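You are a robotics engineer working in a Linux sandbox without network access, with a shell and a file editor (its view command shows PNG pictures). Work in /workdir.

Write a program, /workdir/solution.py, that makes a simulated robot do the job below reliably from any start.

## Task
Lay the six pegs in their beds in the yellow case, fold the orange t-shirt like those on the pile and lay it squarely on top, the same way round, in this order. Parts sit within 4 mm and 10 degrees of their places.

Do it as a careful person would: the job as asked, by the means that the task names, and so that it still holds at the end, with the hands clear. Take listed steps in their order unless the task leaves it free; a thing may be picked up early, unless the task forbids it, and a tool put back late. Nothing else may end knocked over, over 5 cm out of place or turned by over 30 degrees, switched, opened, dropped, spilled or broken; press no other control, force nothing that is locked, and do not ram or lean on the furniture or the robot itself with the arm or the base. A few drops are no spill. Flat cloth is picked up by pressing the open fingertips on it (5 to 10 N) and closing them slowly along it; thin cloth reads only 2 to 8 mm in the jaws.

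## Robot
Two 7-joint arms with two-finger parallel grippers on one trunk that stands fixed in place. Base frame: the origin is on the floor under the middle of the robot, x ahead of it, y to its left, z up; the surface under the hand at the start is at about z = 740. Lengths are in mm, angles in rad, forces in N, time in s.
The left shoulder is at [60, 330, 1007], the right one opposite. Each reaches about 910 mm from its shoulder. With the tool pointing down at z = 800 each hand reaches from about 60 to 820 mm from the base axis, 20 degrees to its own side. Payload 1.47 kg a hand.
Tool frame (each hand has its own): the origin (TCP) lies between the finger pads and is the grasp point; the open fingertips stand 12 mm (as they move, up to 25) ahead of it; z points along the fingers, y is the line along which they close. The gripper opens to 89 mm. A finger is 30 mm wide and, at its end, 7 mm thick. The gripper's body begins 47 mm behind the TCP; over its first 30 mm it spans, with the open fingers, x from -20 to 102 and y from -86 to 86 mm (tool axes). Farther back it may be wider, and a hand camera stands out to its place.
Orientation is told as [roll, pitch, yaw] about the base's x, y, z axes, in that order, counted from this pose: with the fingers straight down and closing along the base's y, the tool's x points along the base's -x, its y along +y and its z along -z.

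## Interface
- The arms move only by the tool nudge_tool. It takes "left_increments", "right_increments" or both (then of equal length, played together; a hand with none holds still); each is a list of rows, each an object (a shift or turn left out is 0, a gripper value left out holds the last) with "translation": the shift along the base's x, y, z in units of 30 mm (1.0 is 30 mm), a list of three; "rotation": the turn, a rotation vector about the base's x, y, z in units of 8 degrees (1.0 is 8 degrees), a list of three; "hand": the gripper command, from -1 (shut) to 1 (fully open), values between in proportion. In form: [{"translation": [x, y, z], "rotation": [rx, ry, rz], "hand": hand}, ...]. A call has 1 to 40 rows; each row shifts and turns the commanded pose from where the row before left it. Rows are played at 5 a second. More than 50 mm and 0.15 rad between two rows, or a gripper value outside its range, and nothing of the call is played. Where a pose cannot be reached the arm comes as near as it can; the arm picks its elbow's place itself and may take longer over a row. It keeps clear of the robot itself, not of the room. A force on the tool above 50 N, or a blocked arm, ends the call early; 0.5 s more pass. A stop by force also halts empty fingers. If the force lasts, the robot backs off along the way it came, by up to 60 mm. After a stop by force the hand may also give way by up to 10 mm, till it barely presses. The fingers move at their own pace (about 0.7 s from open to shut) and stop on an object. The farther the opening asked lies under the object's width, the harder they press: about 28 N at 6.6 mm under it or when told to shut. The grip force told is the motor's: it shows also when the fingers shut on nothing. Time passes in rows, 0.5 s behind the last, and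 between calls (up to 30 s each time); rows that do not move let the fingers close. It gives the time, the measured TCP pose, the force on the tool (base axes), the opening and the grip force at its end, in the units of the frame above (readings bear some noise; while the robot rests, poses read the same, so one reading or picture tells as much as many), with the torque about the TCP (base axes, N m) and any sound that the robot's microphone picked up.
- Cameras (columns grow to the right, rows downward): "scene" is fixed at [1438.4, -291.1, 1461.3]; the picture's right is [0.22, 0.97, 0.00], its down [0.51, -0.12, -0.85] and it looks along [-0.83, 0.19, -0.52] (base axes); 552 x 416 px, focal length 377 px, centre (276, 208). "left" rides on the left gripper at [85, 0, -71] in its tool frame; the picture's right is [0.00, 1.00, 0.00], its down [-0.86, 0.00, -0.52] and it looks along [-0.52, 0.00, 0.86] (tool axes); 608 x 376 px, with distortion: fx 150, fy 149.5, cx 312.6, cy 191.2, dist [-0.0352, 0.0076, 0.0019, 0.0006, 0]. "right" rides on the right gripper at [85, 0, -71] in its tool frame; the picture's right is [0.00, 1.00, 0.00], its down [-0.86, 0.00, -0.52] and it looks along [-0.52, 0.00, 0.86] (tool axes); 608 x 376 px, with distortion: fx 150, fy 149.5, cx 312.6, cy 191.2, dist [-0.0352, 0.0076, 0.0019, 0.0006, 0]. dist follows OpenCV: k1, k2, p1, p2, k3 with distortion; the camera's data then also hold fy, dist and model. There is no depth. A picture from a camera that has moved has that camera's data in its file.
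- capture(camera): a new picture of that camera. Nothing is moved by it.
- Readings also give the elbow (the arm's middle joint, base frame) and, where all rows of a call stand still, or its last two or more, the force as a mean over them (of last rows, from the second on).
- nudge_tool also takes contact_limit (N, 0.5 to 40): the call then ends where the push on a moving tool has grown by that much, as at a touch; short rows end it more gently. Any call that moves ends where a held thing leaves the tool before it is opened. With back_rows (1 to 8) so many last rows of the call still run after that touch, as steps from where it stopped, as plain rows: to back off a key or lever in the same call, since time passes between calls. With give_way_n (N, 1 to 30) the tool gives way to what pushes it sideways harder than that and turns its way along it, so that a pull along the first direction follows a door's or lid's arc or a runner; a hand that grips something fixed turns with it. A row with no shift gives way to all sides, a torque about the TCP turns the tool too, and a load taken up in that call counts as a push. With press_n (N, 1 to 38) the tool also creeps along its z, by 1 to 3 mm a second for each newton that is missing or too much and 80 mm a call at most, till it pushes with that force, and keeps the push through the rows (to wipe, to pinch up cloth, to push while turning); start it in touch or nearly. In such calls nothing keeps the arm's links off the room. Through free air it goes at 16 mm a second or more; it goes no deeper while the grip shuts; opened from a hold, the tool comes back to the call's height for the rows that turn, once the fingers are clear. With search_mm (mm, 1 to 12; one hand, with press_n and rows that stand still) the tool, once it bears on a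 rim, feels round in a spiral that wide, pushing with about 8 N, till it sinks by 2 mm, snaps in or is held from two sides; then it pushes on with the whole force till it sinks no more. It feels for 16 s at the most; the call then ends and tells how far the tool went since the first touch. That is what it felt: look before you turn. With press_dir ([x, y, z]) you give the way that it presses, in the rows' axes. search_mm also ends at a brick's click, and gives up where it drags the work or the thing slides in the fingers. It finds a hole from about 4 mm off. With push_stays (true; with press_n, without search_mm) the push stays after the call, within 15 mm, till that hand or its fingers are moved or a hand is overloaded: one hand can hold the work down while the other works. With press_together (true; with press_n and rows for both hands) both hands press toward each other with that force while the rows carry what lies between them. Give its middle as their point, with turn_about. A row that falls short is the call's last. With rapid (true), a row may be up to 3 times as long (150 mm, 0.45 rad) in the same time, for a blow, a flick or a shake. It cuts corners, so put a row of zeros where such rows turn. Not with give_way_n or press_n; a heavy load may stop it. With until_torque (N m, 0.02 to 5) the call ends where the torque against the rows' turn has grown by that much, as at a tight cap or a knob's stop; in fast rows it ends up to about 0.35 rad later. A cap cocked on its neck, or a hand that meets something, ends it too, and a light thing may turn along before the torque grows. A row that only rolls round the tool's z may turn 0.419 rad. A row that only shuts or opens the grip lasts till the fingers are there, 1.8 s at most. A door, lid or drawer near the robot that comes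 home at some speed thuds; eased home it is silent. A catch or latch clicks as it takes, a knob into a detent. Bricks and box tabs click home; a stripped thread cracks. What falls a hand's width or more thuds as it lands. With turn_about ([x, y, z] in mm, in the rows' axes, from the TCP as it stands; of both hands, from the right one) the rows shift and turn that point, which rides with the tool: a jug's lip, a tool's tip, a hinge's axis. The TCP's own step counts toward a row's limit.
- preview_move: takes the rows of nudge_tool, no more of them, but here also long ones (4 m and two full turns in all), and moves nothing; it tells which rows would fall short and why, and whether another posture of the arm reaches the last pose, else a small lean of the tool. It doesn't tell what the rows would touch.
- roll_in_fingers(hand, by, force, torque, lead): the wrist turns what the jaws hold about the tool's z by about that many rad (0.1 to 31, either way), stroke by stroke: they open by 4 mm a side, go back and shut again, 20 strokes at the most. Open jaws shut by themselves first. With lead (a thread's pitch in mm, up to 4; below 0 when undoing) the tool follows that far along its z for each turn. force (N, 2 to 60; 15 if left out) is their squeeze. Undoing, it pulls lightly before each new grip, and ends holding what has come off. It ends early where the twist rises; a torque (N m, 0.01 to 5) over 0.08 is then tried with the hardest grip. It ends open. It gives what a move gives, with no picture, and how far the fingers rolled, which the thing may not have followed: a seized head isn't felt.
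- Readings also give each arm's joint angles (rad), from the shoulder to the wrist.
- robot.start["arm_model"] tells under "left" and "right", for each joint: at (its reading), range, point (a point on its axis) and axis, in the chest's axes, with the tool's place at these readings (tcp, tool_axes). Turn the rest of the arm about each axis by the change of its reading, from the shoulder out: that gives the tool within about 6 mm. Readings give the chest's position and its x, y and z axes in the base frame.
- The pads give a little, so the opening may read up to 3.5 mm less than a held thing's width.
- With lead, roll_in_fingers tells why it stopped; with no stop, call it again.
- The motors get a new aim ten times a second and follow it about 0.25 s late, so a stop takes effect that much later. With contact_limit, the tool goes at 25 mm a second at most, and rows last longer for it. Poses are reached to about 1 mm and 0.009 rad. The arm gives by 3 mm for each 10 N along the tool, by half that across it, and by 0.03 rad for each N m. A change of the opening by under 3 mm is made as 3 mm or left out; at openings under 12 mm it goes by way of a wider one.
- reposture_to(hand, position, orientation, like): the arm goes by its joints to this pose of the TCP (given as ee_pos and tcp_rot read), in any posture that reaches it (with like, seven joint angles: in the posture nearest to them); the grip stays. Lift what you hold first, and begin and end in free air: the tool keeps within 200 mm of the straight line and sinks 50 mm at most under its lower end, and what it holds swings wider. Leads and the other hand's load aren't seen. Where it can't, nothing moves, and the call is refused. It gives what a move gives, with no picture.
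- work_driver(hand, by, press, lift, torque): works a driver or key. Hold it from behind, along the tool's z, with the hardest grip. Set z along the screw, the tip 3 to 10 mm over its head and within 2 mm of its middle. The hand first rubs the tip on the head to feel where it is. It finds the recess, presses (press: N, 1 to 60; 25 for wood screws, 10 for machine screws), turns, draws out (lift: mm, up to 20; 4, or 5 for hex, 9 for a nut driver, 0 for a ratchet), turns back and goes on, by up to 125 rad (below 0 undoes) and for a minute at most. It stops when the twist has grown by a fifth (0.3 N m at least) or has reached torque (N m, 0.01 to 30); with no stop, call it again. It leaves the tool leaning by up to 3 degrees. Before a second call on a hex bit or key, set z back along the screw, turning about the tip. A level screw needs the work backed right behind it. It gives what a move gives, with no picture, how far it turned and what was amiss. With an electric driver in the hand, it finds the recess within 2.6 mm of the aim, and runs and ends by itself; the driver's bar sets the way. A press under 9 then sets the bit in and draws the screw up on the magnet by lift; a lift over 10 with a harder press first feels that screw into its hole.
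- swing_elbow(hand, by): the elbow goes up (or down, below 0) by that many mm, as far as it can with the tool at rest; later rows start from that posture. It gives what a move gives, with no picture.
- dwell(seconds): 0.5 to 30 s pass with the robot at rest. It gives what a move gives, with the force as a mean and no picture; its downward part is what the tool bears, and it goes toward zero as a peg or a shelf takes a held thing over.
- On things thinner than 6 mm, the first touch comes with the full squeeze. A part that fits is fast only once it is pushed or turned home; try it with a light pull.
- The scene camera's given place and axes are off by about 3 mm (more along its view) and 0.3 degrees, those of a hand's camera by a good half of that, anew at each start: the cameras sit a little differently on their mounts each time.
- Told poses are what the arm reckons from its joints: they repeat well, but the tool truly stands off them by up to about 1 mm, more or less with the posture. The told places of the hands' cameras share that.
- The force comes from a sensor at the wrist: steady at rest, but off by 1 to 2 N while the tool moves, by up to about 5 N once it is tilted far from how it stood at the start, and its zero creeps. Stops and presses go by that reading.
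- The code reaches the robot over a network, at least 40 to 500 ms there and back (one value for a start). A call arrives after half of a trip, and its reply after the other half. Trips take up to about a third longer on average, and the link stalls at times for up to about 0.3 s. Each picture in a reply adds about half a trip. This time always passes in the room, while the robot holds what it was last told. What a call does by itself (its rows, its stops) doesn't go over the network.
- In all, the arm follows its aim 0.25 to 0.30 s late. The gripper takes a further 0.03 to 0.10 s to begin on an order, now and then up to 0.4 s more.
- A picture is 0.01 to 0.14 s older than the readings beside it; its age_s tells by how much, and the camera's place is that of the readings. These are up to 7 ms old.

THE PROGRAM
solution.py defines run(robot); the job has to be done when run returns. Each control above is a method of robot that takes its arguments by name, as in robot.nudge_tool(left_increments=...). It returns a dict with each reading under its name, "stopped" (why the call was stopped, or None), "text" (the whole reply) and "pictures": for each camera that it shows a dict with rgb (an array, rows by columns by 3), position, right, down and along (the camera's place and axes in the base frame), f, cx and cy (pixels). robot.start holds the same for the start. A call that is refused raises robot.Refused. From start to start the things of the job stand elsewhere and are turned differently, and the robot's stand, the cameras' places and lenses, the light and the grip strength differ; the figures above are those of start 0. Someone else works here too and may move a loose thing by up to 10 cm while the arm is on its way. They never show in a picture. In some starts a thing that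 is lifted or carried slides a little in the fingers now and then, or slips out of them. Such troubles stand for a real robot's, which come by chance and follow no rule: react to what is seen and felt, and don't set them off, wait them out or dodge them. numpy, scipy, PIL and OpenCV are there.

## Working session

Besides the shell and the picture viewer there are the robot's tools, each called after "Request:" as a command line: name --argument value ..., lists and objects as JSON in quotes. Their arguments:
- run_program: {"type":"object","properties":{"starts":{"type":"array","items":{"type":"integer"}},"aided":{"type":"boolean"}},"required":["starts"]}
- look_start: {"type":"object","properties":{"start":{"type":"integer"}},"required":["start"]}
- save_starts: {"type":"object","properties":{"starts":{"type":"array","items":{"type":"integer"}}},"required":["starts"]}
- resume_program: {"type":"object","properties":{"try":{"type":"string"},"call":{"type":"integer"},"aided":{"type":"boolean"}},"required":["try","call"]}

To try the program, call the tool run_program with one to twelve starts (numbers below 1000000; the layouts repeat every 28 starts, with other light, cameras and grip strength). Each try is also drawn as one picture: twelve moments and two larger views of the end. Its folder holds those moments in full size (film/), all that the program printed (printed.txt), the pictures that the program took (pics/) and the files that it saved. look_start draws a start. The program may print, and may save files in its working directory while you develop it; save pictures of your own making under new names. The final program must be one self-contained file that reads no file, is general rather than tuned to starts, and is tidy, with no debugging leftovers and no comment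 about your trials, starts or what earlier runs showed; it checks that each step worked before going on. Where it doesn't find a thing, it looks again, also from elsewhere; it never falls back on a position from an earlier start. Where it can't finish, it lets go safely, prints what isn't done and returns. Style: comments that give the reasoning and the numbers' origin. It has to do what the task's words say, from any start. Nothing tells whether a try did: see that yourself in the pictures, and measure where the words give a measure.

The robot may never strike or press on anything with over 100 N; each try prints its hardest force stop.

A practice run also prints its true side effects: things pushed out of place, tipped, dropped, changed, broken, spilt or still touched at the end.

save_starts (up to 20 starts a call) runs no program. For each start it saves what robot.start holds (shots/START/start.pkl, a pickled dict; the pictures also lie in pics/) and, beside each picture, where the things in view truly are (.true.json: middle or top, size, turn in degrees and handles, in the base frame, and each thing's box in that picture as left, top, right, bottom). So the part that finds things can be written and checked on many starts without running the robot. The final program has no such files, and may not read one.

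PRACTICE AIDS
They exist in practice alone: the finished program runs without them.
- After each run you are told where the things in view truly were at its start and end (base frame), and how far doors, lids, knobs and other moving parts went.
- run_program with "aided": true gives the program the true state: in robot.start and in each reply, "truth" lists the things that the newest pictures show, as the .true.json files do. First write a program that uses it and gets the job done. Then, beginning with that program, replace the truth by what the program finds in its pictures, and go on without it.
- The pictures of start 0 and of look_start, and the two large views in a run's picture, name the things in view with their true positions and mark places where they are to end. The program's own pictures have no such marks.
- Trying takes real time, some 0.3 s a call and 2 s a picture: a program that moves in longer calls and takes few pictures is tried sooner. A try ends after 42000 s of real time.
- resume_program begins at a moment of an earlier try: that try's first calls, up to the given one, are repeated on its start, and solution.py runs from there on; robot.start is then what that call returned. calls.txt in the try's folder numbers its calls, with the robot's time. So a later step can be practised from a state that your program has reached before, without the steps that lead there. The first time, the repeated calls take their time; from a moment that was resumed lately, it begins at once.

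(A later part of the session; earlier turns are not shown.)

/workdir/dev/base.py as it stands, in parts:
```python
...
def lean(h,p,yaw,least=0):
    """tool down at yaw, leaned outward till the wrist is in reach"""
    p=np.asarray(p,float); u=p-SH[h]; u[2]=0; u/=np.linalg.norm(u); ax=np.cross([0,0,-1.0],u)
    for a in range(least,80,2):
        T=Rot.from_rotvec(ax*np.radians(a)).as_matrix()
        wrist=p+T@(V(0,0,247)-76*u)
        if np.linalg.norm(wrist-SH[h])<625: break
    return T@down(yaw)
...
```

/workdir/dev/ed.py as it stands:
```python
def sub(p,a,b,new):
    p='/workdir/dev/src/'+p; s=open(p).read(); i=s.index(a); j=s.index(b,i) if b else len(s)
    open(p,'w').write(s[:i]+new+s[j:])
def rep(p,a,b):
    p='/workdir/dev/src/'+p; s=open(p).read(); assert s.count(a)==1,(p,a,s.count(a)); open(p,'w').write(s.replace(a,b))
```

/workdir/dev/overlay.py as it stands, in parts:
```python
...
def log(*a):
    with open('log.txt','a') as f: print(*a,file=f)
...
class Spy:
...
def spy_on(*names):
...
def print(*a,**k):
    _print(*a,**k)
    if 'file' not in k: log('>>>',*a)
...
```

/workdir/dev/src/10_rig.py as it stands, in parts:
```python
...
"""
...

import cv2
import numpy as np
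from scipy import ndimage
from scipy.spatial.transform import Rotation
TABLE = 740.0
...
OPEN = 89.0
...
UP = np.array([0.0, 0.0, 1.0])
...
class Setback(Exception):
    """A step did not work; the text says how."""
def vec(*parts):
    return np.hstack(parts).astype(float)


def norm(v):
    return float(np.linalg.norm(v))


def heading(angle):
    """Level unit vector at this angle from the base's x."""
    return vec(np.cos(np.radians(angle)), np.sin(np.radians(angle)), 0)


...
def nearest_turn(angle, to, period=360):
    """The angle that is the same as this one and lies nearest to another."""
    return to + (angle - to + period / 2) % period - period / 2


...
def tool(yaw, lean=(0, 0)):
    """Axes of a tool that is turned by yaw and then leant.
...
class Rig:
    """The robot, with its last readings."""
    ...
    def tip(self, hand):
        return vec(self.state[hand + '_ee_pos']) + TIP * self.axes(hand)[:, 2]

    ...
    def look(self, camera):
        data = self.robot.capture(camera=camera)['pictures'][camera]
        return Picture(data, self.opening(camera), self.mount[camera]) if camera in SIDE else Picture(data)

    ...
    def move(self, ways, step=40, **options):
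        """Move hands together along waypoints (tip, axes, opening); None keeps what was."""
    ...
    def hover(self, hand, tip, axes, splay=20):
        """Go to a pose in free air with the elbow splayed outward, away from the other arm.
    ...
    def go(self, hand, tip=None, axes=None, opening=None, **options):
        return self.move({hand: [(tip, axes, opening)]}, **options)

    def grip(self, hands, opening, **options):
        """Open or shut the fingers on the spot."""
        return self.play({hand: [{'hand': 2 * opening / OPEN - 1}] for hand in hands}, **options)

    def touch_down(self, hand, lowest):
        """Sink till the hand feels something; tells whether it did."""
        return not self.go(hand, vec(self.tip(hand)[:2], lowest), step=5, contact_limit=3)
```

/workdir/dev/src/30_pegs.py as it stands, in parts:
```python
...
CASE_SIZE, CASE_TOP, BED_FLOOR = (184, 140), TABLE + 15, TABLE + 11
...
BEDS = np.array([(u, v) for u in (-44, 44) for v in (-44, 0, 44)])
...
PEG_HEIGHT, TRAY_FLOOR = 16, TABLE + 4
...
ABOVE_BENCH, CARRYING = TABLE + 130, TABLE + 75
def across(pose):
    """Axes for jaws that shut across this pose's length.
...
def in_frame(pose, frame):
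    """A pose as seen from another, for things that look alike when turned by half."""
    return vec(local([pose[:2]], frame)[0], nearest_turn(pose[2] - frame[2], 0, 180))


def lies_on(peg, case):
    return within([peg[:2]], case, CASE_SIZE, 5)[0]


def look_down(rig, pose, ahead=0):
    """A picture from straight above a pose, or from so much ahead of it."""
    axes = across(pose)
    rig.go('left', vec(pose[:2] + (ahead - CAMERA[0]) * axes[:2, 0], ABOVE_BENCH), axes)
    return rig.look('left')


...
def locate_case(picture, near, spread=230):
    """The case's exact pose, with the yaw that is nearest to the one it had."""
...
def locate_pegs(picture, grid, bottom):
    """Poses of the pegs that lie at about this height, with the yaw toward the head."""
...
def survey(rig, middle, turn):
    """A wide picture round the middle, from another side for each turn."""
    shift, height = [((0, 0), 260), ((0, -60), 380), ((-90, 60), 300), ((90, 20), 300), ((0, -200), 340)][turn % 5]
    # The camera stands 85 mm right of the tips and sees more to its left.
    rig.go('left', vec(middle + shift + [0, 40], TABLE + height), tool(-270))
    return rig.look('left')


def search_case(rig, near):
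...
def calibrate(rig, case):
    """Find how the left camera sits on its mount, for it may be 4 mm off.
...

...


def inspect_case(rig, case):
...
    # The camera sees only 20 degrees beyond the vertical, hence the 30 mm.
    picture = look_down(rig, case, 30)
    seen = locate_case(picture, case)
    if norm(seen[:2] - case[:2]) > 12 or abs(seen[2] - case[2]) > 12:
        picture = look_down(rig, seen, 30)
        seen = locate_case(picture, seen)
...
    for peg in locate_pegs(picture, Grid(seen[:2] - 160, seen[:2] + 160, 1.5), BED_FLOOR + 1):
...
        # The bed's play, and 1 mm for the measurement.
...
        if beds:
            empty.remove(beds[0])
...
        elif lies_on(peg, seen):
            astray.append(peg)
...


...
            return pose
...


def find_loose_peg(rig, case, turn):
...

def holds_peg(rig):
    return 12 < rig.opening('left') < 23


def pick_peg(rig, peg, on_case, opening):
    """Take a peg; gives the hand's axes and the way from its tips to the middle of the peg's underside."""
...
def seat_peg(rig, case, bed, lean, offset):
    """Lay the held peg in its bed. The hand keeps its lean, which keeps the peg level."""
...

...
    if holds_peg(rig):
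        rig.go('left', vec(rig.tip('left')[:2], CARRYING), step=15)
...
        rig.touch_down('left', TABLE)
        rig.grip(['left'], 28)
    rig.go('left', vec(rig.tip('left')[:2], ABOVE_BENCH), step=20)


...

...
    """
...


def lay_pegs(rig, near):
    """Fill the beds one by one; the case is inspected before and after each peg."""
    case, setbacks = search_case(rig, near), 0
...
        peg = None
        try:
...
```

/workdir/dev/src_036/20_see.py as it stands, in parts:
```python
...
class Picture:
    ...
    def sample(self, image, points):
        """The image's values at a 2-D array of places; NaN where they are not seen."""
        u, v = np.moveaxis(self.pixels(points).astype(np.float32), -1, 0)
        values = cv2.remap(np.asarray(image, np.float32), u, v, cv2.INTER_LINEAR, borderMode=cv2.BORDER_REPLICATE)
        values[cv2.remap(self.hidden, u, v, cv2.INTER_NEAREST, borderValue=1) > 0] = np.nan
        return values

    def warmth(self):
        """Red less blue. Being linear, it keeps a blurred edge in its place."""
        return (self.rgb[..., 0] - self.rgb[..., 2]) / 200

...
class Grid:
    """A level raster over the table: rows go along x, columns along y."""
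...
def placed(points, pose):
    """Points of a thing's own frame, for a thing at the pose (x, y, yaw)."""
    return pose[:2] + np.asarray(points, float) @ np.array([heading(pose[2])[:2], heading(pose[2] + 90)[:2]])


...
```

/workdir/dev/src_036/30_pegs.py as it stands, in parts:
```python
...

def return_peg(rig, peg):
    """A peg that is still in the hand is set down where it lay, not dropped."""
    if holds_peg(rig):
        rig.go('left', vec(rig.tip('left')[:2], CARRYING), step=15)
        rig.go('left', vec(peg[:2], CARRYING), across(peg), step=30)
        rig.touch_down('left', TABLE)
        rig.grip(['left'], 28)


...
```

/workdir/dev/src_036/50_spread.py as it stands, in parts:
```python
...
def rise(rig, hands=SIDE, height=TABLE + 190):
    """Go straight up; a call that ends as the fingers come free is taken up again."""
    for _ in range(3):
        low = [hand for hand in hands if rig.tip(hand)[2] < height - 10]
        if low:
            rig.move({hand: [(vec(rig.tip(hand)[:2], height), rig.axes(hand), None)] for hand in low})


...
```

```bash
cd /workdir; grep -c on_its_side dev/src/30_pegs.py; python3 - <<'PY'
exec(open('/workdir/dev/ed.py').read())
F='30_pegs.py'
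sub(F,'def inspect_case(rig, case):','def holds_peg(rig):','''def on_its_side(picture, peg):
    """A peg that lies as it should shows the slot between its legs, where its blue dips by a third or more."""
    grid = Grid((-8, -7), (8.1, 7.1), 0.5)
    top = np.dstack([placed(grid.xy, peg), np.full(grid.shape, BED_FLOOR + PEG_HEIGHT)])
    blue = -picture.sample(picture.warmth(), top).mean(axis=0)
    banks = np.minimum(np.maximum.accumulate(blue), np.maximum.accumulate(blue[::-1])[::-1])
    return np.max(banks - blue) < 0.12 * blue.max()


def inspect_case(rig, case):
    """The case's pose, its empty beds, the pegs that lie on it outside a bed, and those on their side in one."""
    # The camera sees only 20 degrees beyond the vertical, hence the 30 mm.
    picture = look_down(rig, case, 30)
    seen = locate_case(picture, case)
    if norm(seen[:2] - case[:2]) > 12 or abs(seen[2] - case[2]) > 12:
        picture = look_down(rig, seen, 30)
        seen = locate_case(picture, seen)
    empty, astray, rolled = BEDS.tolist(), [], []
    for peg in locate_pegs(picture, Grid(seen[:2] - 160, seen[:2] + 160, 1.5), BED_FLOOR + 1):
        pose = in_frame(peg, seen)
        # The bed's play, and 1 mm for the measurement.
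        beds = [bed for bed in empty if norm(pose[:2] - bed) < 2.6 and abs(pose[2]) < 4]
        if beds:
            empty.remove(beds[0])
            if on_its_side(picture, peg):
                rolled.append((peg, beds[0]))
        elif lies_on(peg, seen):
            astray.append(peg)
    return seen, empty, astray, rolled


def look_closely(rig, peg):
    """The exact pose of a loose peg, seen from straight above. In the tray the next one is 44 mm off."""
    for pose in locate_pegs(look_down(rig, peg), Grid(peg[:2] - 75, peg[:2] + 75, 1.5), TRAY_FLOOR):
        if norm(pose[:2] - peg[:2]) < 20:
            return pose
    raise Setback('the peg is not where it should be')


def find_loose_peg(rig, case, turn):
    """A peg beside the case: the nearest, or after setbacks another."""
    grid = Grid(case[:2] - [260, 330], case[:2] + [440, 330], 2.5)
    picture = survey(rig, case[:2] + [110, 0], turn)
    pegs = sorted((peg for peg in locate_pegs(picture, grid, TRAY_FLOOR) if not lies_on(peg, case)),
                  key=lambda peg: peg[0])
    for peg in np.roll(pegs, -turn, axis=0):
        with suppress(Setback):
            return look_closely(rig, peg)
    raise Setback('no peg is in view')


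''')
sub(F,'def return_peg(rig, peg):',None,'''def leave_peg(rig, place):
    """Go up with an empty hand. A peg that it still holds is set down at this place first, not dropped."""
    if holds_peg(rig):
        rig.go('left', vec(rig.tip('left')[:2], CARRYING), step=15)
        rig.go('left', vec(place[:2], CARRYING), across(place), step=30)
        rig.touch_down('left', TABLE)
        rig.grip(['left'], 28)
    rig.go('left', vec(rig.tip('left')[:2], ABOVE_BENCH), step=20)


def roll_over(rig, case, peg):
    """Take a peg that lies on its side out of the case and roll it over on the table; gives its new pose.

    Held by its ends, it rolls with the hand's lean. At 65 degrees it is well
    past its tipping point at 42, and falls onto the next face when it is let go.
    """
    # The case's corners reach 116 mm, and the open hand 86.
    place = vec(case[:2] - [10, 210], 90)
    pick_peg(rig, peg, True, 27)
    leave_peg(rig, place)
    peg = look_closely(rig, place)
    yaw = nearest_turn(peg[2] + 90, -180, 180)
    ahead = heading(yaw + 180)[:2]
    spot = peg[:2] + 4 * ahead      # the peg ends near the fingers' lower edge
    rig.move({'left': [(vec(spot, ABOVE_BENCH), tool(yaw), OPEN), (vec(spot, TABLE + 15), None, None)]})
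    rig.touch_down('left', TABLE - 20)
    rig.go('left', rig.tip('left') + 6 * UP)    # shutting to the peg's length puts the tips 4 mm forward
    rig.grip(['left'], 68)
    rig.move({'left': [(vec(spot, TABLE + 25), tool(yaw, angle * ahead), None) for angle in (0, 65)]})
    rig.touch_down('left', TABLE - 5)
    rig.grip(['left'], OPEN)
    rig.move({'left': [(vec(spot, TABLE + 45), None, None), (vec(spot, ABOVE_BENCH), tool(yaw), None)]})
    return look_closely(rig, peg)


def lay_pegs(rig, near):
    """Fill the beds one by one; the case is inspected before and after each peg."""
    case, setbacks = search_case(rig, near), 0
    for _ in range(30):
        peg = None
        try:
            if not rig.mount['left'].any():
                calibrate(rig, case)
            case, empty, astray, rolled = inspect_case(rig, case)
            if astray and empty:
                peg = astray[setbacks % len(astray)]
                bed = min(empty, key=lambda b: norm(placed([b], case)[0] - peg[:2]))
            elif rolled:
                peg, bed = rolled[0]
                peg = roll_over(rig, case, peg)
            elif empty:
                # The beds by the bench come first: they get the near pegs, for which the hand need not lean.
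                peg = find_loose_peg(rig, case, setbacks)
                bed = max(empty, key=lambda b: placed([b], case)[0][1])
            else:
                return case
            # The gaps between pegs are 25 mm wide and a finger is 7 thick.
            seat_peg(rig, case, bed, *pick_peg(rig, peg, lies_on(peg, case), 27 if astray or setbacks else 30))
            leave_peg(rig, peg)
            setbacks = 0
        except Setback as setback:
            print('Trying again:', setback)
            setbacks += 1
            if peg is not None:
                leave_peg(rig, peg)
            case = search_case(rig, case)
    raise Setback('not all the pegs lie in their beds')
''')
rep('10_rig.py','"""\nimport cv2\n','"""\nfrom contextlib import suppress\n\nimport cv2\n')
PY
grep -n "seat_peg(rig, case, bed, \*" -A2 dev/src/30_pegs.py
```

```text
0
296:            seat_peg(rig, case, bed, *pick_peg(rig, peg, lies_on(peg, case), 27 if astray or setbacks else 30))
297-            leave_peg(rig, peg)
298-            setbacks = 0
```

```bash
cd /workdir; python3 - <<'PY'
exec(open('/workdir/dev/ed.py').read())
rep('30_pegs.py',"""            leave_peg(rig, peg)
            setbacks = 0""","""            rig.go('left', vec(rig.tip('left')[:2], ABOVE_BENCH), step=20)
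            setbacks = 0""")
PY
cat > dev/x_roll.py <<'PY'
spy_on('inspect_case','pick_peg','feel_for_bed','on_its_side','roll_over','look_closely')
class Enough(Exception): pass
_flp=find_loose_peg; COUNT=[0]
def find_loose_peg(rig,case,turn):
    """two pegs are laid on their side on purpose, then the run ends"""
    if COUNT[0]>=2: raise Enough
    peg=_flp(rig,case,turn); COUNT[0]+=1
    pp=pick_peg
    globals()['pick_peg']=lambda r,p,on,o: pp(r,p,False,o)
    try: return roll_over(rig,case,peg)
    finally: globals()['pick_peg']=pp
_grip=Rig.grip
def grip(self,hands,opening,**o):
    if opening==OPEN: self.look('scene')
    return _grip(self,hands,opening,**o)
Rig.grip=grip
def run(robot):
    rig=Rig(Spy(robot))
    rig.move({'left':[(vec(500,270,1050),tool(-270),None)],'right':[(vec(480,-330,1080),tool(-180),None)]})
    try: lay_pegs(rig,vec(520,220,0))
    except Enough: pass
    except Exception:
        import traceback; log(traceback.format_exc())
PY
sh dev/build.sh dev/x_roll.py
```

```text
(no output)
```

Request:
run_program --starts '[15,8,20,10]' --aided true

```text
start 15: the program ran to its end; ended at 288 s after 173 calls; force stops 0; side effects: none; picture: runs/037_start15/film.png
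truly, at the start (base frame, mm): yellow peg case middle [467.0, 143.0, 747.0], turned -58.0 degrees; blue storm peg middle [625.0, 122.0, 752.0], turned 97.0 degrees; blue storm peg middle [623.0, 217.0, 752.0], turned 84.0 degrees; blue storm peg middle [669.0, 123.0, 752.0], turned -85.0 degrees; blue storm peg middle [667.0, 217.0, 752.0], turned -95.0 degrees; blue storm peg middle [713.0, 124.0, 752.0], turned 95.0 degrees; blue storm peg middle [711.0, 218.0, 752.0], turned 86.0 degrees; orange t-shirt middle [375.0, -562.0, 778.0], its own corners (two of the hem, then the upper outer ends) [[471.0, -528.0, 747.0], [379.0, -527.0, 745.0], [305.0, -492.0, 748.0], [411.0, -657.0, 745.0]], the middle of its top edge [281.0, -605.0, 755.0], 23% lying open; laundry soap bar middle [480.0, 640.0, 875.0], turned -160.0 degrees; kitchen scale middle [710.0, 720.0, 869.0], turned 0.0 degrees; kitchen scale tare button middle [765.0, 634.0, 879.0], slid to -0.0 (shut 0.0, open 2.0)
truly, at the end (base frame, mm): yellow peg case middle [467.0, 143.0, 747.0], turned -58.0 degrees; blue storm peg middle [443.0, 181.0, 759.0], turned 121.0 degrees; blue storm peg middle [481.0, 204.0, 759.0], turned 122.0 degrees; blue storm peg middle [669.0, 123.0, 752.0], turned -85.0 degrees; blue storm peg middle [667.0, 217.0, 752.0], turned -95.0 degrees; blue storm peg middle [713.0, 124.0, 752.0], turned 95.0 degrees; blue storm peg middle [711.0, 218.0, 752.0], turned 86.0 degrees; orange t-shirt middle [375.0, -562.0, 778.0], its own corners (two of the hem, then the upper outer ends) [[471.0, -528.0, 747.0], [379.0, -527.0, 745.0], [305.0, -492.0, 748.0], [411.0, -657.0, 745.0]], the middle of its top edge [281.0, -605.0, 755.0], 23% lying open; peg tray middle [668.0, 170.0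, 746.0], turned 91.0 degrees; shorts pile board middle [635.0, 35.0, 573.0], turned 90.0 degrees; small white clothes basket middle [373.0, -573.0, 785.0], turned 91.0 degrees
truly, parts that move: kitchen scale tare button slides from 0 (shut) to 2 (open) mm: -0 at the start, -0 to -0 on the way, -0 at the end

start 8: the program ran to its end; ended at 244 s after 120 calls; force stops 0; side effects: none; picture: runs/037_start8/film.png
truly, at the start (base frame, mm): yellow peg case middle [588.0, 186.0, 747.0], turned 94.0 degrees; blue storm peg middle [720.0, 229.0, 752.0], turned 89.0 degrees; blue storm peg middle [732.0, 323.0, 752.0], turned 76.0 degrees; blue storm peg middle [764.0, 223.0, 752.0], turned -93.0 degrees; blue storm peg middle [776.0, 317.0, 752.0], turned -103.0 degrees; blue storm peg middle [808.0, 218.0, 752.0], turned 87.0 degrees; blue storm peg middle [820.0, 311.0, 752.0], turned 78.0 degrees; orange t-shirt middle [471.0, -420.0, 778.0], its own corners (two of the hem, then the upper outer ends) [[568.0, -391.0, 747.0], [476.0, -385.0, 745.0], [404.0, -346.0, 748.0], [502.0, -516.0, 745.0]], the middle of its top edge [375.0, -458.0, 755.0], 23% lying open; laundry soap bar middle [580.0, 740.0, 875.0], turned -160.0 degrees; small white clothes basket middle [469.0, -431.0, 785.0], turned 88.0 degrees
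truly, at the end (base frame, mm): yellow peg case middle [588.0, 186.0, 747.0], turned 94.0 degrees; blue storm peg middle [502.0, 2.0, 748.0], turned 91.0 degrees; blue storm peg middle [558.0, -33.0, 748.0], turned 91.0 degrees; blue storm peg middle [763.0, 223.0, 752.0], turned -93.0 degrees; blue storm peg middle [775.0, 317.0, 752.0], turned -103.0 degrees; blue storm peg middle [807.0, 218.0, 752.0], turned 87.0 degrees; blue storm peg middle [819.0, 311.0, 752.0], turned 78.0 degrees; orange t-shirt middle [471.0, -420.0, 778.0], its own corners (two of the hem, then the upper outer ends) [[568.0, -391.0, 747.0], [476.0, -385.0, 745.0], [404.0, -346.0, 748.0], [502.0, -516.0, 745.0]], the middle of its top edge [375.0, -458.0, 755.0], 23% lying open; peg tray middle [769.0, 270.0, 746.0], turned 83.0 degrees; small white clothes basket middle [469.0, -431.0, 785.0], turned 88.0 degrees
truly, parts that move: kitchen scale tare button slides from 0 (shut) to 2 (open) mm: -0 at the start, -0 to -0 on the way, -0 at the end
Trying again: the peg is not in the fingers
Trying again: the peg is not where it should be

start 20: the program ran to its end; ended at 286 s after 173 calls; force stops 0; side effects: none; picture: runs/037_start20/film.png
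truly, at the start (base frame, mm): yellow peg case middle [451.0, 238.0, 747.0], turned 42.0 degrees; blue storm peg middle [635.0, 217.0, 752.0], turned 91.0 degrees; blue storm peg middle [642.0, 311.0, 752.0], turned 78.0 degrees; blue storm peg middle [679.0, 213.0, 752.0], turned -91.0 degrees; blue storm peg middle [686.0, 307.0, 752.0], turned -101.0 degrees; blue storm peg middle [722.0, 210.0, 752.0], turned 89.0 degrees; blue storm peg middle [730.0, 304.0, 752.0], turned 80.0 degrees; orange t-shirt middle [383.0, -426.0, 778.0], its own corners (two of the hem, then the upper outer ends) [[480.0, -396.0, 747.0], [389.0, -390.0, 745.0], [316.0, -352.0, 748.0], [415.0, -522.0, 745.0]], the middle of its top edge [288.0, -464.0, 755.0], 23% lying open; peg tray middle [682.0, 260.0, 746.0], turned 85.0 degrees; small white clothes basket middle [381.0, -436.0, 785.0], turned 88.0 degrees
truly, at the end (base frame, mm): yellow peg case middle [451.0, 238.0, 747.0], turned 42.0 degrees; blue storm peg middle [456.0, 300.0, 759.0], turned 41.0 degrees; blue storm peg middle [484.0, 267.0, 759.0], turned 41.0 degrees; blue storm peg middle [679.0, 213.0, 752.0], turned -91.0 degrees; blue storm peg middle [686.0, 307.0, 752.0], turned -101.0 degrees; blue storm peg middle [722.0, 210.0, 752.0], turned 89.0 degrees; blue storm peg middle [730.0, 304.0, 752.0], turned 80.0 degrees; orange t-shirt middle [383.0, -426.0, 778.0], its own corners (two of the hem, then the upper outer ends) [[480.0, -396.0, 747.0], [389.0, -390.0, 745.0], [316.0, -352.0, 748.0], [415.0, -522.0, 745.0]], the middle of its top edge [288.0, -464.0, 755.0], 23% lying open; peg tray middle [682.0, 260.0, 746.0], turned 85.0 degrees; small white clothes basket middle [381.0, -436.0, 785.0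], turned 88.0 degrees; folded grey shorts middle [636.0, 138.0, 584.0], turned 89.0 degrees; shorts pile board middle [635.0, 135.0, 573.0], turned 90.0 degrees; folded blue t-shirt middle [658.0, -497.0, 776.0], turned 89.0 degrees; folded green t-shirt middle [654.0, -492.0, 756.0], turned 88.0 degrees; t-shirt pile board middle [654.0, -494.0, 743.0], turned 89.0 degrees
truly, parts that move: kitchen scale tare button slides from 0 (shut) to 2 (open) mm: -0 at the start, -0 to -0 on the way, -0 at the end

start 10: the program ran to its end; ended at 306 s after 169 calls; force stops 0; side effects: none; picture: runs/037_start10/film.png
truly, at the start (base frame, mm): yellow peg case middle [507.0, 335.0, 747.0], turned -68.0 degrees; blue storm peg middle [676.0, 259.0, 752.0], turned 105.0 degrees; blue storm peg middle [662.0, 352.0, 752.0], turned 92.0 degrees; blue storm peg middle [719.0, 265.0, 752.0], turned -77.0 degrees; blue storm peg middle [705.0, 358.0, 752.0], turned -87.0 degrees; blue storm peg middle [763.0, 272.0, 752.0], turned 103.0 degrees; blue storm peg middle [749.0, 365.0, 752.0], turned 94.0 degrees; orange t-shirt middle [421.0, -401.0, 778.0], its own corners (two of the hem, then the upper outer ends) [[517.0, -368.0, 747.0], [425.0, -365.0, 745.0], [352.0, -330.0, 748.0], [457.0, -495.0, 745.0]], the middle of its top edge [328.0, -443.0, 755.0], 23% lying open; peg tray middle [712.0, 312.0, 746.0], turned 99.0 degrees
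truly, at the end (base frame, mm): yellow peg case middle [507.0, 335.0, 747.0], turned -68.0 degrees; blue storm peg middle [532.0, 392.0, 759.0], turned 112.0 degrees; blue storm peg middle [568.0, 150.0, 748.0], turned 98.0 degrees; blue storm peg middle [719.0, 265.0, 752.0], turned -77.0 degrees; blue storm peg middle [705.0, 358.0, 752.0], turned -87.0 degrees; blue storm peg middle [763.0, 272.0, 752.0], turned 103.0 degrees; blue storm peg middle [749.0, 365.0, 752.0], turned 94.0 degrees; orange t-shirt middle [421.0, -401.0, 778.0], its own corners (two of the hem, then the upper outer ends) [[517.0, -368.0, 747.0], [425.0, -365.0, 745.0], [352.0, -330.0, 748.0], [457.0, -495.0, 745.0]], the middle of its top edge [328.0, -443.0, 755.0], 23% lying open; peg tray middle [712.0, 312.0, 746.0], turned 99.0 degrees; small white clothes basket middle [420.0, -411.0, 785.0], turned 91.0 degrees; folded blue t-shirt middle [699.0, -433.0, 776.0], turned 89.0 degrees; folded green t-shirt middle [695.0, -429.0, 756.0], turned 88.0 degrees; t-shirt pile board middle [695.0, -430.0, 743.0], turned 88.0 degrees
Trying again: the peg is not in the fingers
```

```bash
cd /workdir; for s in 15 20 8 10; do echo == $s; grep -E "on_its_side|roll_over \[|>>>|SHORT|REFUSED|!!|Traceback|roll_over t" runs/037_start$s/log.txt | cut -c1-170 | head -42; done
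```

```text
== 15
#27 roll_over t=55.9 r=10 L=[461.5, -74.3, 781.5] w88.5 g0 [0, 0, 1] 
#28 roll_over t=58.1 r=6 L=[461.2, -74.2, 751.9] w88.9 g1 [0, 0, 1] row 8 (left hand): TOUCH
#29 roll_over t=59.0 r=2 L=[460.8, -73.6, 757.2] w88.5 g0 [0, 0, 0] 
#30 roll_over t=60.5 r=5 L=[461.1, -73.6, 757.8] w75.9 g27 [0, 0, 0] 
#31 roll_over t=63.6 r=9 L=[438.4, -75.0, 775.6] w75.9 g27 [0, -1, 0] 
#32 roll_over t=65.3 r=6 L=[438.1, -75.3, 760.7] w75.9 g26 [0, -1, 1] row 6 (left hand): TOUCH
#34 roll_over t=66.5 r=3 L=[438.1, -75.3, 760.6] w88.9 g0 [1, 0, 0] 
#35 roll_over t=69.3 r=7 L=[459.9, -74.5, 895.1] w88.9 g0 [0, 0, 0] 
    roll_over [442.0, -75.6, 89.2]
    on_its_side True
#66 roll_over t=119.3 r=7 L=[460.7, -74.9, 780.8] w88.9 g0 [0, 0, 0] 
#67 roll_over t=121.5 r=5 L=[460.3, -74.8, 751.6] w88.9 g0 [0, 1, 1] row 8 (left hand): TOUCH
#68 roll_over t=122.4 r=2 L=[459.7, -74.7, 757.1] w88.9 g0 [0, 0, 0] 
#69 roll_over t=123.9 r=4 L=[459.8, -74.8, 757.5] w75.9 g26 [0, 0, 0] 
#70 roll_over t=127.1 r=9 L=[437.9, -73.3, 776.0] w75.9 g27 [0, -1, 0] 
#71 roll_over t=128.8 r=5 L=[437.1, -73.4, 760.6] w75.9 g27 [0, -1, 1] row 6 (left hand): TOUCH
#73 roll_over t=129.9 r=2 L=[437.2, -73.2, 760.6] w88.9 g0 [0, 0, 0] 
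#74 roll_over t=132.6 r=5 L=[460.0, -75.5, 895.0] w88.9 g0 [0, 0, 0] 
    roll_over [441.2, -72.2, 95.5]
    on_its_side False
#109 roll_over t=187.9 r=7 L=[460.0, -75.2, 781.1] w88.9 g0 [0, 0, 0] 
#110 roll_over t=190.1 r=5 L=[459.5, -75.0, 752.0] w88.9 g1 [0, 1, 1] row 8 (left hand): TOUCH
#111 roll_over t=191.0 r=3 L=[459.8, -75.1, 757.7] w88.9 g0 [0, 0, 0] 
#112 roll_over t=192.5 r=5 L=[459.4, -74.9, 757.7] w75.9 g27 [0, 1, 0] 
#113 roll_over t=195.3 r=8 L=[436.3, -74.1, 775.5] w75.9 g26 [0, 0, 0] 
#114 roll_over t=197.0 r=5 L=[436.4, -74.2, 760.3] w75.9 g26 [0, 0, 1] row 6 (left hand): TOUCH
#116 roll_over t=198.2 r=3 L=[436.4, -74.2, 760.3] w88.9 g0 [0, -1, 0] 
#117 roll_over t=200.8 r=6 L=[458.8, -74.7, 895.8] w88.9 g0 [0, 0, 0] 
    roll_over [442.6, -71.9, 90.0]
    on_its_side True
    on_its_side False
#148 roll_over t=250.8 r=8 L=[461.0, -74.9, 780.0] w88.5 g0 [0, 0, 0] 
#149 roll_over t=253.1 r=5 L=[460.6, -74.7, 751.6] w88.5 g0 [0, 1, 1] row 8 (left hand): TOUCH
#150 roll_over t=253.9 r=2 L=[460.3, -74.5, 757.6] w88.5 g0 [0, 1, 0] 
#151 roll_over t=255.0 r=3 L=[460.7, -74.5, 758.3] w75.9 g24 [0, 1, 2] 
#152 roll_over t=258.0 r=12 L=[437.6, -74.3, 775.5] w75.9 g24 [0, 0, 0] 
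#153 roll_over t=259.5 r=5 L=[438.0, -75.1, 760.7] w75.9 g24 [0, 0, 0] row 5 (left hand): TOUCH
#155 roll_over t=260.7 r=3 L=[437.2, -74.6, 760.7] w88.9 g0 [0, 0, 0] 
#156 roll_over t=263.5 r=5 L=[460.1, -74.5, 895.2] w88.9 g0 [0, 1, 0] 
    roll_over [440.1, -75.0, 90.8]
    on_its_side False
    on_its_side False
== 20
#27 roll_over t=52.2 r=7 L=[447.1, 17.8, 780.2] w88.8 g0 [0, 0, 1] 
#28 roll_over t=54.4 r=5 L=[446.3, 18.4, 753.4] w88.8 g0 [0, 0, 1] row 8 (left hand): TOUCH
#29 roll_over t=55.3 r=2 L=[445.8, 18.2, 758.6] w88.8 g0 [0, 0, 0] 
#30 roll_over t=56.8 r=5 L=[446.0, 18.1, 758.9] w75.9 g28 [0, 0, 0] 
#31 roll_over t=59.9 r=9 L=[424.4, 19.4, 776.0] w75.9 g27 [0, -1, 0] 
#32 roll_over t=61.6 r=5 L=[424.6, 19.6, 761.0] w75.9 g28 [0, 0, 1] row 5 (left hand): TOUCH
#34 roll_over t=62.7 r=2 L=[424.6, 19.6, 761.0] w88.8 g0 [0, 0, 0] 
#35 roll_over t=63.6 r=2 L=[424.8, 18.9, 783.7] w88.8 g0 [0, -1, 0] e[-84, 77, 1068] j[127, 72, -50, 140, 70, -18, 33]  !!left hand out of reach, approached as far as the
    SHORT left [447, 19, 870] [1, 0, -97]
    roll_over [429.7, 19.1, 88.8]
    on_its_side True
#66 roll_over t=116.0 r=7 L=[444.7, 18.1, 780.1] w88.8 g0 [0, 0, 0] 
#67 roll_over t=118.3 r=6 L=[445.3, 18.4, 752.5] w88.8 g0 [0, 0, 0] row 8 (left hand): TOUCH
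#68 roll_over t=119.1 r=2 L=[445.1, 18.9, 758.1] w88.8 g0 [0, 0, 0] 
#69 roll_over t=120.9 r=4 L=[445.2, 18.8, 758.3] w75.9 g28 [0, 0, 0] 
#70 roll_over t=123.6 r=9 L=[422.7, 19.3, 775.6] w75.9 g28 [0, 0, 0] 
#71 roll_over t=125.3 r=7 L=[422.9, 18.7, 760.8] w75.9 g28 [0, 0, 0] row 6 (left hand): TOUCH
#73 roll_over t=126.5 r=3 L=[422.7, 19.6, 760.8] w88.8 g0 [0, 0, 0] 
#74 roll_over t=129.1 r=6 L=[444.9, 19.1, 895.2] w88.8 g0 [0, 0, 0] 
    roll_over [425.7, 17.7, 89.6]
    on_its_side False
#109 roll_over t=185.7 r=7 L=[446.2, 19.5, 779.1] w88.5 g0 [0, 0, 0] 
#110 roll_over t=187.8 r=4 L=[446.6, 19.7, 752.3] w88.8 g1 [0, 0, 1] row 7 (left hand): TOUCH
#111 roll_over t=188.6 r=2 L=[446.3, 19.7, 757.7] w88.5 g0 [0, 0, 0] 
#112 roll_over t=190.4 r=5 L=[446.5, 19.5, 758.8] w75.9 g28 [1, 0, 2] 
#113 roll_over t=193.0 r=7 L=[423.6, 19.3, 775.5] w75.9 g28 [0, 0, 0] 
#114 roll_over t=194.7 r=5 L=[423.7, 19.2, 760.8] w75.9 g27 [0, 0, 1] row 5 (left hand): TOUCH
#116 roll_over t=195.8 r=2 L=[423.7, 19.2, 760.8] w88.8 g0 [0, 0, 0] 
#117 roll_over t=198.4 r=5 L=[445.4, 19.4, 894.9] w88.8 g0 [0, 0, 0] 
    roll_over [427.0, 19.0, 271.9]
    on_its_side True
    on_its_side False
#148 roll_over t=249.0 r=8 L=[446.3, 38.8, 780.1] w88.8 g0 [0, 0, 1] 
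#149 roll_over t=251.3 r=5 L=[445.8, 38.5, 752.1] w88.8 g0 [0, 0, 1] row 8 (left hand): TOUCH
#150 roll_over t=252.1 r=2 L=[445.9, 38.9, 757.7] w88.8 g0 [0, 0, 0] 
#151 roll_over t=253.7 r=4 L=[446.3, 38.6, 758.2] w75.9 g28 [0, 0, 0] 
#152 roll_over t=256.5 r=10 L=[423.1, 38.8, 775.4] w75.9 g28 [0, -1, 0] 
#153 roll_over t=258.1 r=5 L=[423.1, 38.4, 760.9] w75.9 g27 [0, 0, 1] row 5 (left hand): TOUCH
#155 roll_over t=259.2 r=3 L=[423.1, 38.4, 760.9] w88.8 g0 [0, 0, 0] 
#156 roll_over t=261.9 r=6 L=[445.8, 38.9, 894.8] w88.8 g0 [1, 0, 0] 
    roll_over [425.9, 39.3, 90.7]
    on_its_side False
== 8
#27 roll_over t=64.4 r=13 L=[583.0, -34.1, 779.4] w88.5 g0 [0, 0, 0] 
#28 roll_over t=66.8 r=4 L=[583.4, -34.3, 752.0] w88.5 g0 [0, 0, 1] row 7 (left hand): TOUCH
#29 roll_over t=67.8 r=2 L=[582.7, -34.3, 758.4] w88.5 g0 [0, 0, 0] 
#30 roll_over t=70.6 r=7 L=[583.0, -34.4, 758.6] w75.9 g27 [0, 0, 1] 
#31 roll_over t=74.2 r=13 L=[559.7, -31.7, 773.5] w75.9 g28 [0, 0, 0] 
#32 roll_over t=76.1 r=6 L=[559.9, -32.0, 759.9] w75.9 g28 [1, 0, 0] row 5 (left hand): TOUCH
#34 roll_over t=78.6 r=6 L=[559.2, -32.7, 761.2] w88.9 g0 [1, 0, 0] 
#35 roll_over t=81.5 r=6 L=[582.4, -34.0, 895.3] w88.9 g0 [0, 0, 0] 
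    roll_over [564.6, -33.7, 88.1]
>>> Trying again: the peg is not in the fingers
#66 roll_over t=141.2 r=8 L=[581.9, -35.5, 779.4] w88.5 g0 [0, 0, 0] 
#67 roll_over t=143.6 r=4 L=[582.3, -36.2, 752.0] w88.5 g1 [0, 0, 1] row 7 (left hand): TOUCH
#68 roll_over t=144.7 r=2 L=[582.0, -35.2, 758.3] w88.5 g0 [0, 0, 0] 
#69 roll_over t=146.7 r=4 L=[581.8, -35.2, 758.0] w75.9 g28 [0, 0, 0] 
#70 roll_over t=150.3 r=10 L=[560.1, -35.2, 774.8] w75.9 g28 [0, 0, 0] 
#71 roll_over t=152.2 r=5 L=[560.9, -35.5, 759.9] w75.9 g28 [0, 0, 0] row 5 (left hand): TOUCH
#73 roll_over t=154.7 r=4 L=[559.9, -35.6, 761.1] w88.9 g0 [0, 0, 0] 
#74 roll_over t=157.7 r=5 L=[582.5, -35.6, 895.4] w88.9 g0 [0, 0, 0] 
    roll_over [564.3, -37.0, 87.1]
    on_its_side True
#105 roll_over t=216.5 r=11 L=[582.8, -34.2, 780.4] w88.9 g0 [0, 0, 0] 
#106 roll_over t=219.1 r=5 L=[583.6, -34.2, 751.9] w88.9 g0 [0, 0, 0] row 8 (left hand): TOUCH
#107 roll_over t=220.1 r=3 L=[583.0, -33.8, 757.3] w88.9 g0 [0, 0, 0] 
#108 roll_over t=222.9 r=7 L=[583.4, -34.2, 758.1] w75.9 g28 [0, 0, 2] 
#109 roll_over t=226.0 r=10 L=[558.2, -33.5, 775.4] w75.9 g28 [0, 0, 0] 
#110 roll_over t=227.8 r=5 L=[559.9, -32.7, 760.1] w75.9 g28 [0, 0, 1] row 5 (left hand): TOUCH
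#112 roll_over t=229.5 r=4 L=[559.3, -33.1, 760.2] w88.9 g0 [0, 0, 0] 
#113 roll_over t=232.5 r=6 L=[582.0, -33.2, 895.0] w88.9 g0 [1, 0, 0] 
>>> Trying again: the peg is not where it should be
== 10
#27 roll_over t=55.8 r=9 L=[501.2, 115.6, 780.6] w88.4 g0 [0, 0, 0] 
#28 roll_over t=58.2 r=6 L=[501.8, 115.3, 752.5] w88.4 g0 [0, 0, 1] row 8 (left hand): TOUCH
#29 roll_over t=59.2 r=2 L=[501.0, 115.4, 758.1] w88.4 g0 [0, 0, 0] 
#30 roll_over t=60.3 r=3 L=[501.1, 115.4, 758.4] w75.9 g19 [0, 0, 0] 
#31 roll_over t=63.1 r=8 L=[478.0, 114.3, 776.1] w75.9 g19 [-1, -2, 2] 
#32 roll_over t=64.9 r=7 L=[478.9, 114.9, 761.0] w75.9 g19 [-1, -2, 2] row 5 (left hand): TOUCH
#34 roll_over t=66.4 r=3 L=[478.9, 115.0, 761.0] w88.9 g0 [-1, -2, 2] 
#35 roll_over t=69.2 r=6 L=[500.4, 114.6, 895.1] w88.9 g0 [0, 0, 0] 
    roll_over [482.8, 113.5, 88.5]
    on_its_side True
#66 roll_over t=125.4 r=8 L=[501.0, 117.4, 779.6] w88.9 g0 [0, 0, 0] 
#67 roll_over t=127.7 r=6 L=[501.2, 116.6, 752.5] w88.9 g0 [0, 0, 0] row 7 (left hand): TOUCH
#68 roll_over t=128.7 r=3 L=[500.2, 116.9, 757.9] w88.9 g0 [0, -1, 0] 
#69 roll_over t=130.1 r=4 L=[500.5, 116.6, 758.3] w76.4 g19 [0, -1, 0] 
#70 roll_over t=132.8 r=11 L=[478.3, 116.1, 775.5] w76.4 g19 [-1, -3, 2] 
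#71 roll_over t=134.7 r=6 L=[478.3, 116.2, 761.1] w76.4 g19 [-1, -3, 3] row 5 (left hand): TOUCH
#73 roll_over t=136.2 r=4 L=[478.3, 116.3, 761.0] w88.9 g0 [-1, -2, 2] 
#74 roll_over t=139.3 r=8 L=[500.6, 116.1, 895.1] w88.9 g0 [0, 0, 0] 
    roll_over [480.5, 115.4, 96.9]
>>> Trying again: the peg is not in the fingers
#105 roll_over t=194.8 r=9 L=[502.0, 114.5, 779.7] w88.4 g0 [0, 0, 0] 
#106 roll_over t=196.9 r=5 L=[502.5, 114.5, 752.4] w88.4 g0 [0, 0, 1] row 7 (left hand): TOUCH
#107 roll_over t=197.9 r=3 L=[501.3, 113.9, 758.0] w88.4 g0 [0, 0, 0] 
#108 roll_over t=199.3 r=3 L=[501.5, 114.0, 758.1] w75.9 g18 [0, 0, 0] 
#109 roll_over t=202.5 r=12 L=[478.9, 114.4, 775.7] w75.9 g19 [-1, -2, 2] 
#110 roll_over t=204.3 r=5 L=[479.2, 115.0, 760.8] w75.9 g19 [-1, -2, 3] row 6 (left hand): TOUCH
#112 roll_over t=205.8 r=3 L=[479.2, 115.0, 760.8] w88.9 g0 [-1, -3, 2] 
#113 roll_over t=209.0 r=7 L=[501.0, 114.3, 895.6] w88.9 g0 [0, 0, 0] 
    roll_over [483.9, 114.4, 90.4]
    on_its_side True
#144 roll_over t=264.2 r=8 L=[499.9, 133.9, 780.9] w88.9 g0 [0, 0, 0] 
#145 roll_over t=266.5 r=4 L=[500.8, 134.0, 752.6] w88.9 g0 [0, 0, 1] row 8 (left hand): TOUCH
#146 roll_over t=267.5 r=2 L=[500.5, 134.3, 758.3] w88.9 g0 [0, 0, 0] 
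#147 roll_over t=269.4 r=5 L=[500.6, 134.2, 758.5] w76.4 g19 [0, 0, 0] 
#148 roll_over t=272.2 r=10 L=[477.4, 134.2, 775.6] w76.4 g19 [-1, -2, 2] 
#149 roll_over t=274.0 r=6 L=[477.8, 134.4, 761.1] w76.4 g19 [-1, -2, 3] row 5 (left hand): TOUCH
#151 roll_over t=275.5 r=3 L=[477.8, 134.4, 761.1] w88.9 g0 [-1, -2, 2] 
#152 roll_over t=278.3 r=6 L=[500.4, 133.6, 894.6] w88.9 g0 [1, 0, 1] 
    roll_over [482.1, 133.5, 95.1]
    on_its_side False
```

```bash
cd /workdir; python3 - <<'PY'
exec(open('/workdir/dev/ed.py').read())
F='30_pegs.py'
rep(F,"place = vec(case[:2] - [10, 210], 90)","place = vec(case[:2] + [20, -210], 90)")
rep(F,"""    rig.move({'left': [(vec(spot, ABOVE_BENCH), tool(yaw), OPEN), (vec(spot, TABLE + 15), None, None)]})
""","""    rig.hover('left', vec(spot, ABOVE_BENCH), tool(yaw))
    rig.move({'left': [(vec(spot, height), tool(yaw), OPEN) for height in (CARRYING, TABLE + 15)]})
""")
rep(F,"    return look_closely(rig, peg)\n\n\ndef lay_pegs","    return look_closely(rig, peg - vec(15 * ahead, 0))     # it has rolled on by about its width\n\n\ndef lay_pegs")
PY
cat > dev/x_roll2.py <<'PY'
spy_on('inspect_case','pick_peg','feel_for_bed','on_its_side','roll_over','look_closely')
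def run(robot):
    rig=Rig(Spy(robot))
    try:
        rise(rig)
        lay_pegs(rig,vec(520,220,0))
    except Exception:
        import traceback; log(traceback.format_exc())
PY
sh dev/build.sh dev/x_roll2.py; for s in 63 76; do echo $s; awk '$4=="capture"{printf "%s ",$1}' runs/036_start$s/calls.txt | cut -c1-200; grep -m1 -n reposture runs/036_start$s/calls.txt; python3 - <<PY
import glob,json
fs=sorted(glob.glob('runs/036_start$s/pics/*_right.json')); print(fs[1])
PY
done
```

```text
63
3 5 7 9 11 13 21 38 40 42 50 57 59 61 69 76 78 80 88 95 97 99 108 110 112 114 122 129 131 133 143 145 153 160 162 164 172 185 188 190 192 196 203 206 209 217 219 221 231 245 260 274 288 301 304 306 30
193:193 323.2 s reposture_to
runs/036_start63/pics/224_right.json
76
3 5 7 9 11 13 21 28 30 32 40 47 49 51 59 66 68 70 78 85 87 89 97 104 106 108 117 119 121 123 131 138 141 143 145 149 156 159 162 170 172 174 184 198 213 227 241 254 257 259 261 267 270 273 287 290 296
146:146 290.7 s reposture_to
runs/036_start76/pics/173_right.json
```

Request:
resume_program --try "036_start63" --call 185 --aided true

```text
start 63: the program ran to its end; ended at 498 s after 87 calls; force stops 0; side effects: none; picture: runs/038_start63/film.png
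truly, at the start (base frame, mm): yellow peg case middle [500.0, 186.0, 747.0], turned -40.0 degrees; blue storm peg middle [691.0, 178.0, 752.0], turned 96.0 degrees; blue storm peg middle [691.0, 272.0, 752.0], turned 83.0 degrees; blue storm peg middle [735.0, 178.0, 752.0], turned -86.0 degrees; blue storm peg middle [735.0, 272.0, 752.0], turned -96.0 degrees; blue storm peg middle [779.0, 178.0, 752.0], turned 94.0 degrees; blue storm peg middle [779.0, 272.0, 752.0], turned 85.0 degrees; orange t-shirt middle [425.0, -480.0, 778.0], its own corners (two of the hem, then the upper outer ends) [[522.0, -451.0, 747.0], [431.0, -445.0, 745.0], [359.0, -406.0, 748.0], [456.0, -576.0, 745.0]], the middle of its top edge [329.0, -518.0, 755.0], 23% lying open; laundry soap bar middle [530.0, 690.0, 875.0], turned -160.0 degrees; small white clothes basket middle [423.0, -491.0, 785.0], turned 88.0 degrees
truly, at the end (base frame, mm): yellow peg case middle [501.0, 188.0, 747.0], turned -39.0 degrees; blue storm peg middle [493.0, 249.0, 759.0], turned 141.0 degrees; blue storm peg middle [469.0, 215.0, 759.0], turned 141.0 degrees; blue storm peg middle [564.0, 194.0, 759.0], turned -38.0 degrees; blue storm peg middle [439.0, 182.0, 759.0], turned -37.0 degrees; blue storm peg middle [537.0, 160.0, 759.0], turned 142.0 degrees; blue storm peg middle [509.0, 125.0, 759.0], turned 141.0 degrees; orange t-shirt middle [425.0, -480.0, 778.0], its own corners (two of the hem, then the upper outer ends) [[522.0, -451.0, 747.0], [431.0, -445.0, 745.0], [359.0, -406.0, 748.0], [456.0, -576.0, 745.0]], the middle of its top edge [329.0, -518.0, 755.0], 23% lying open; peg tray middle [736.0, 225.0, 746.0], turned 90.0 degrees; small white clothes basket middle [423.0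, -491.0, 785.0], turned 88.0 degrees; folded blue t-shirt middle [695.0, -526.0, 776.0], turned 93.0 degrees
truly, parts that move: kitchen scale tare button slides from 0 (shut) to 2 (open) mm: -0 at the start, -0 to -0 on the way, -0 at the end
Trying again: the case is not in view
Trying again: the case is not in view
Trying again: the case is not in view
Trying again: the case is not in view
Trying again: the case is not in view
Trying again: the case is not in view
```

Request:
resume_program --try "036_start76" --call 138 --aided true

```text
start 76: the program ran to its end; ended at 818 s after 183 calls; force stops 0; side effects: none; picture: runs/039_start76/film.png
truly, at the start (base frame, mm): yellow peg case middle [451.0, 238.0, 747.0], turned 42.0 degrees; blue storm peg middle [635.0, 217.0, 752.0], turned 91.0 degrees; blue storm peg middle [642.0, 311.0, 752.0], turned 78.0 degrees; blue storm peg middle [679.0, 213.0, 752.0], turned -91.0 degrees; blue storm peg middle [686.0, 307.0, 752.0], turned -101.0 degrees; blue storm peg middle [722.0, 210.0, 752.0], turned 89.0 degrees; blue storm peg middle [730.0, 304.0, 752.0], turned 80.0 degrees; orange t-shirt middle [383.0, -426.0, 778.0], its own corners (two of the hem, then the upper outer ends) [[480.0, -396.0, 747.0], [389.0, -390.0, 745.0], [316.0, -352.0, 748.0], [415.0, -522.0, 745.0]], the middle of its top edge [288.0, -464.0, 755.0], 23% lying open; laundry soap bar middle [480.0, 740.0, 875.0], turned -160.0 degrees
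truly, at the end (base frame, mm): yellow peg case middle [451.0, 238.0, 747.0], turned 42.0 degrees; blue storm peg middle [454.0, 300.0, 759.0], turned 42.0 degrees; blue storm peg middle [483.0, 267.0, 759.0], turned 42.0 degrees; blue storm peg middle [389.0, 241.0, 759.0], turned -138.0 degrees; blue storm peg middle [513.0, 235.0, 759.0], turned -138.0 degrees; blue storm peg middle [418.0, 208.0, 759.0], turned 42.0 degrees; blue storm peg middle [448.0, 178.0, 759.0], turned 42.0 degrees; orange t-shirt middle [383.0, -426.0, 778.0], its own corners (two of the hem, then the upper outer ends) [[480.0, -396.0, 747.0], [389.0, -390.0, 745.0], [316.0, -352.0, 748.0], [415.0, -522.0, 745.0]], the middle of its top edge [288.0, -464.0, 755.0], 23% lying open; small white clothes basket middle [381.0, -436.0, 785.0], turned 88.0 degrees; peg tray middle [683.0, 260.0, 746.0], turned 85.0 degrees; folded blue t-shirt middle [658.0, -497.0, 776.0], turned 89.0 degrees; folded green t-shirt middle [654.0, -492.0, 756.0], turned 88.0 degrees; t-shirt pile board middle [654.0, -494.0, 743.0], turned 89.0 degrees; laundry soap bar middle [480.0, 740.0, 875.0], turned -160.0 degrees
truly, parts that move: kitchen scale tare button slides from 0 (shut) to 2 (open) mm: -0 at the start, -0 to -0 on the way, -0 at the end
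Trying again: the case is not in view
Trying again: the case is not in view
Trying again: the case is not in view
Trying again: the case is not in view
Trying again: the case is not in view
Trying again: the case is not in view
Trying again: the case is not in view
Trying again: the case is not in view
Trying again: the case is not in view
Trying again: the case is not in view
Trying again: the case is not in view
Trying again: the case is not in view
Trying again: the case is not in view
Trying again: the case is not in view
Trying again: the case is not in view
Trying again: the case is not in view
Trying again: the case is not in view
Trying again: the case is not in view
Trying again: the case is not in view
Trying again: the case is not in view
Trying again: the case is not in view
Trying again: the case is not in view
Trying again: the case is not in view
Trying again: the case is not in view
Trying again: the case is not in view
Trying again: the case is not in view
Trying again: the case is not in view
Trying again: the case is not in view
Trying again: the case is not in view
Trying again: the case is not in view
```

Request:
resume_program --try "037_start8" --call 120 --aided true

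```text
start 8: the program ran to its end; ended at 561 s after 182 calls; force stops 0; side effects: none; picture: runs/040_start8/film.png
truly, at the start (base frame, mm): yellow peg case middle [588.0, 186.0, 747.0], turned 94.0 degrees; blue storm peg middle [720.0, 229.0, 752.0], turned 89.0 degrees; blue storm peg middle [732.0, 323.0, 752.0], turned 76.0 degrees; blue storm peg middle [764.0, 223.0, 752.0], turned -93.0 degrees; blue storm peg middle [776.0, 317.0, 752.0], turned -103.0 degrees; blue storm peg middle [808.0, 218.0, 752.0], turned 87.0 degrees; blue storm peg middle [820.0, 311.0, 752.0], turned 78.0 degrees; orange t-shirt middle [471.0, -420.0, 778.0], its own corners (two of the hem, then the upper outer ends) [[568.0, -391.0, 747.0], [476.0, -385.0, 745.0], [404.0, -346.0, 748.0], [502.0, -516.0, 745.0]], the middle of its top edge [375.0, -458.0, 755.0], 23% lying open; laundry soap bar middle [580.0, 740.0, 875.0], turned -160.0 degrees; small white clothes basket middle [469.0, -431.0, 785.0], turned 88.0 degrees
truly, at the end (base frame, mm): yellow peg case middle [588.0, 186.0, 747.0], turned 94.0 degrees; blue storm peg middle [629.0, 232.0, 759.0], turned 94.0 degrees; blue storm peg middle [548.0, 139.0, 759.0], turned 94.0 degrees; blue storm peg middle [586.0, 230.0, 759.0], turned -86.0 degrees; blue storm peg middle [542.0, 227.0, 759.0], turned -86.0 degrees; blue storm peg middle [635.0, 145.0, 759.0], turned 94.0 degrees; blue storm peg middle [592.0, 141.0, 759.0], turned 94.0 degrees; orange t-shirt middle [471.0, -420.0, 778.0], its own corners (two of the hem, then the upper outer ends) [[568.0, -391.0, 747.0], [476.0, -385.0, 745.0], [404.0, -346.0, 748.0], [502.0, -516.0, 745.0]], the middle of its top edge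 [375.0, -458.0, 755.0], 23% lying open; peg tray middle [770.0, 270.0, 746.0], turned 82.0 degrees; small white clothes basket middle [469.0, -431.0, 785.0], turned 88.0 degrees
truly, parts that move: kitchen scale tare button slides from 0 (shut) to 2 (open) mm: -0 at the start, -0 to -0 on the way, -0 at the end
Trying again: no peg is in view
```

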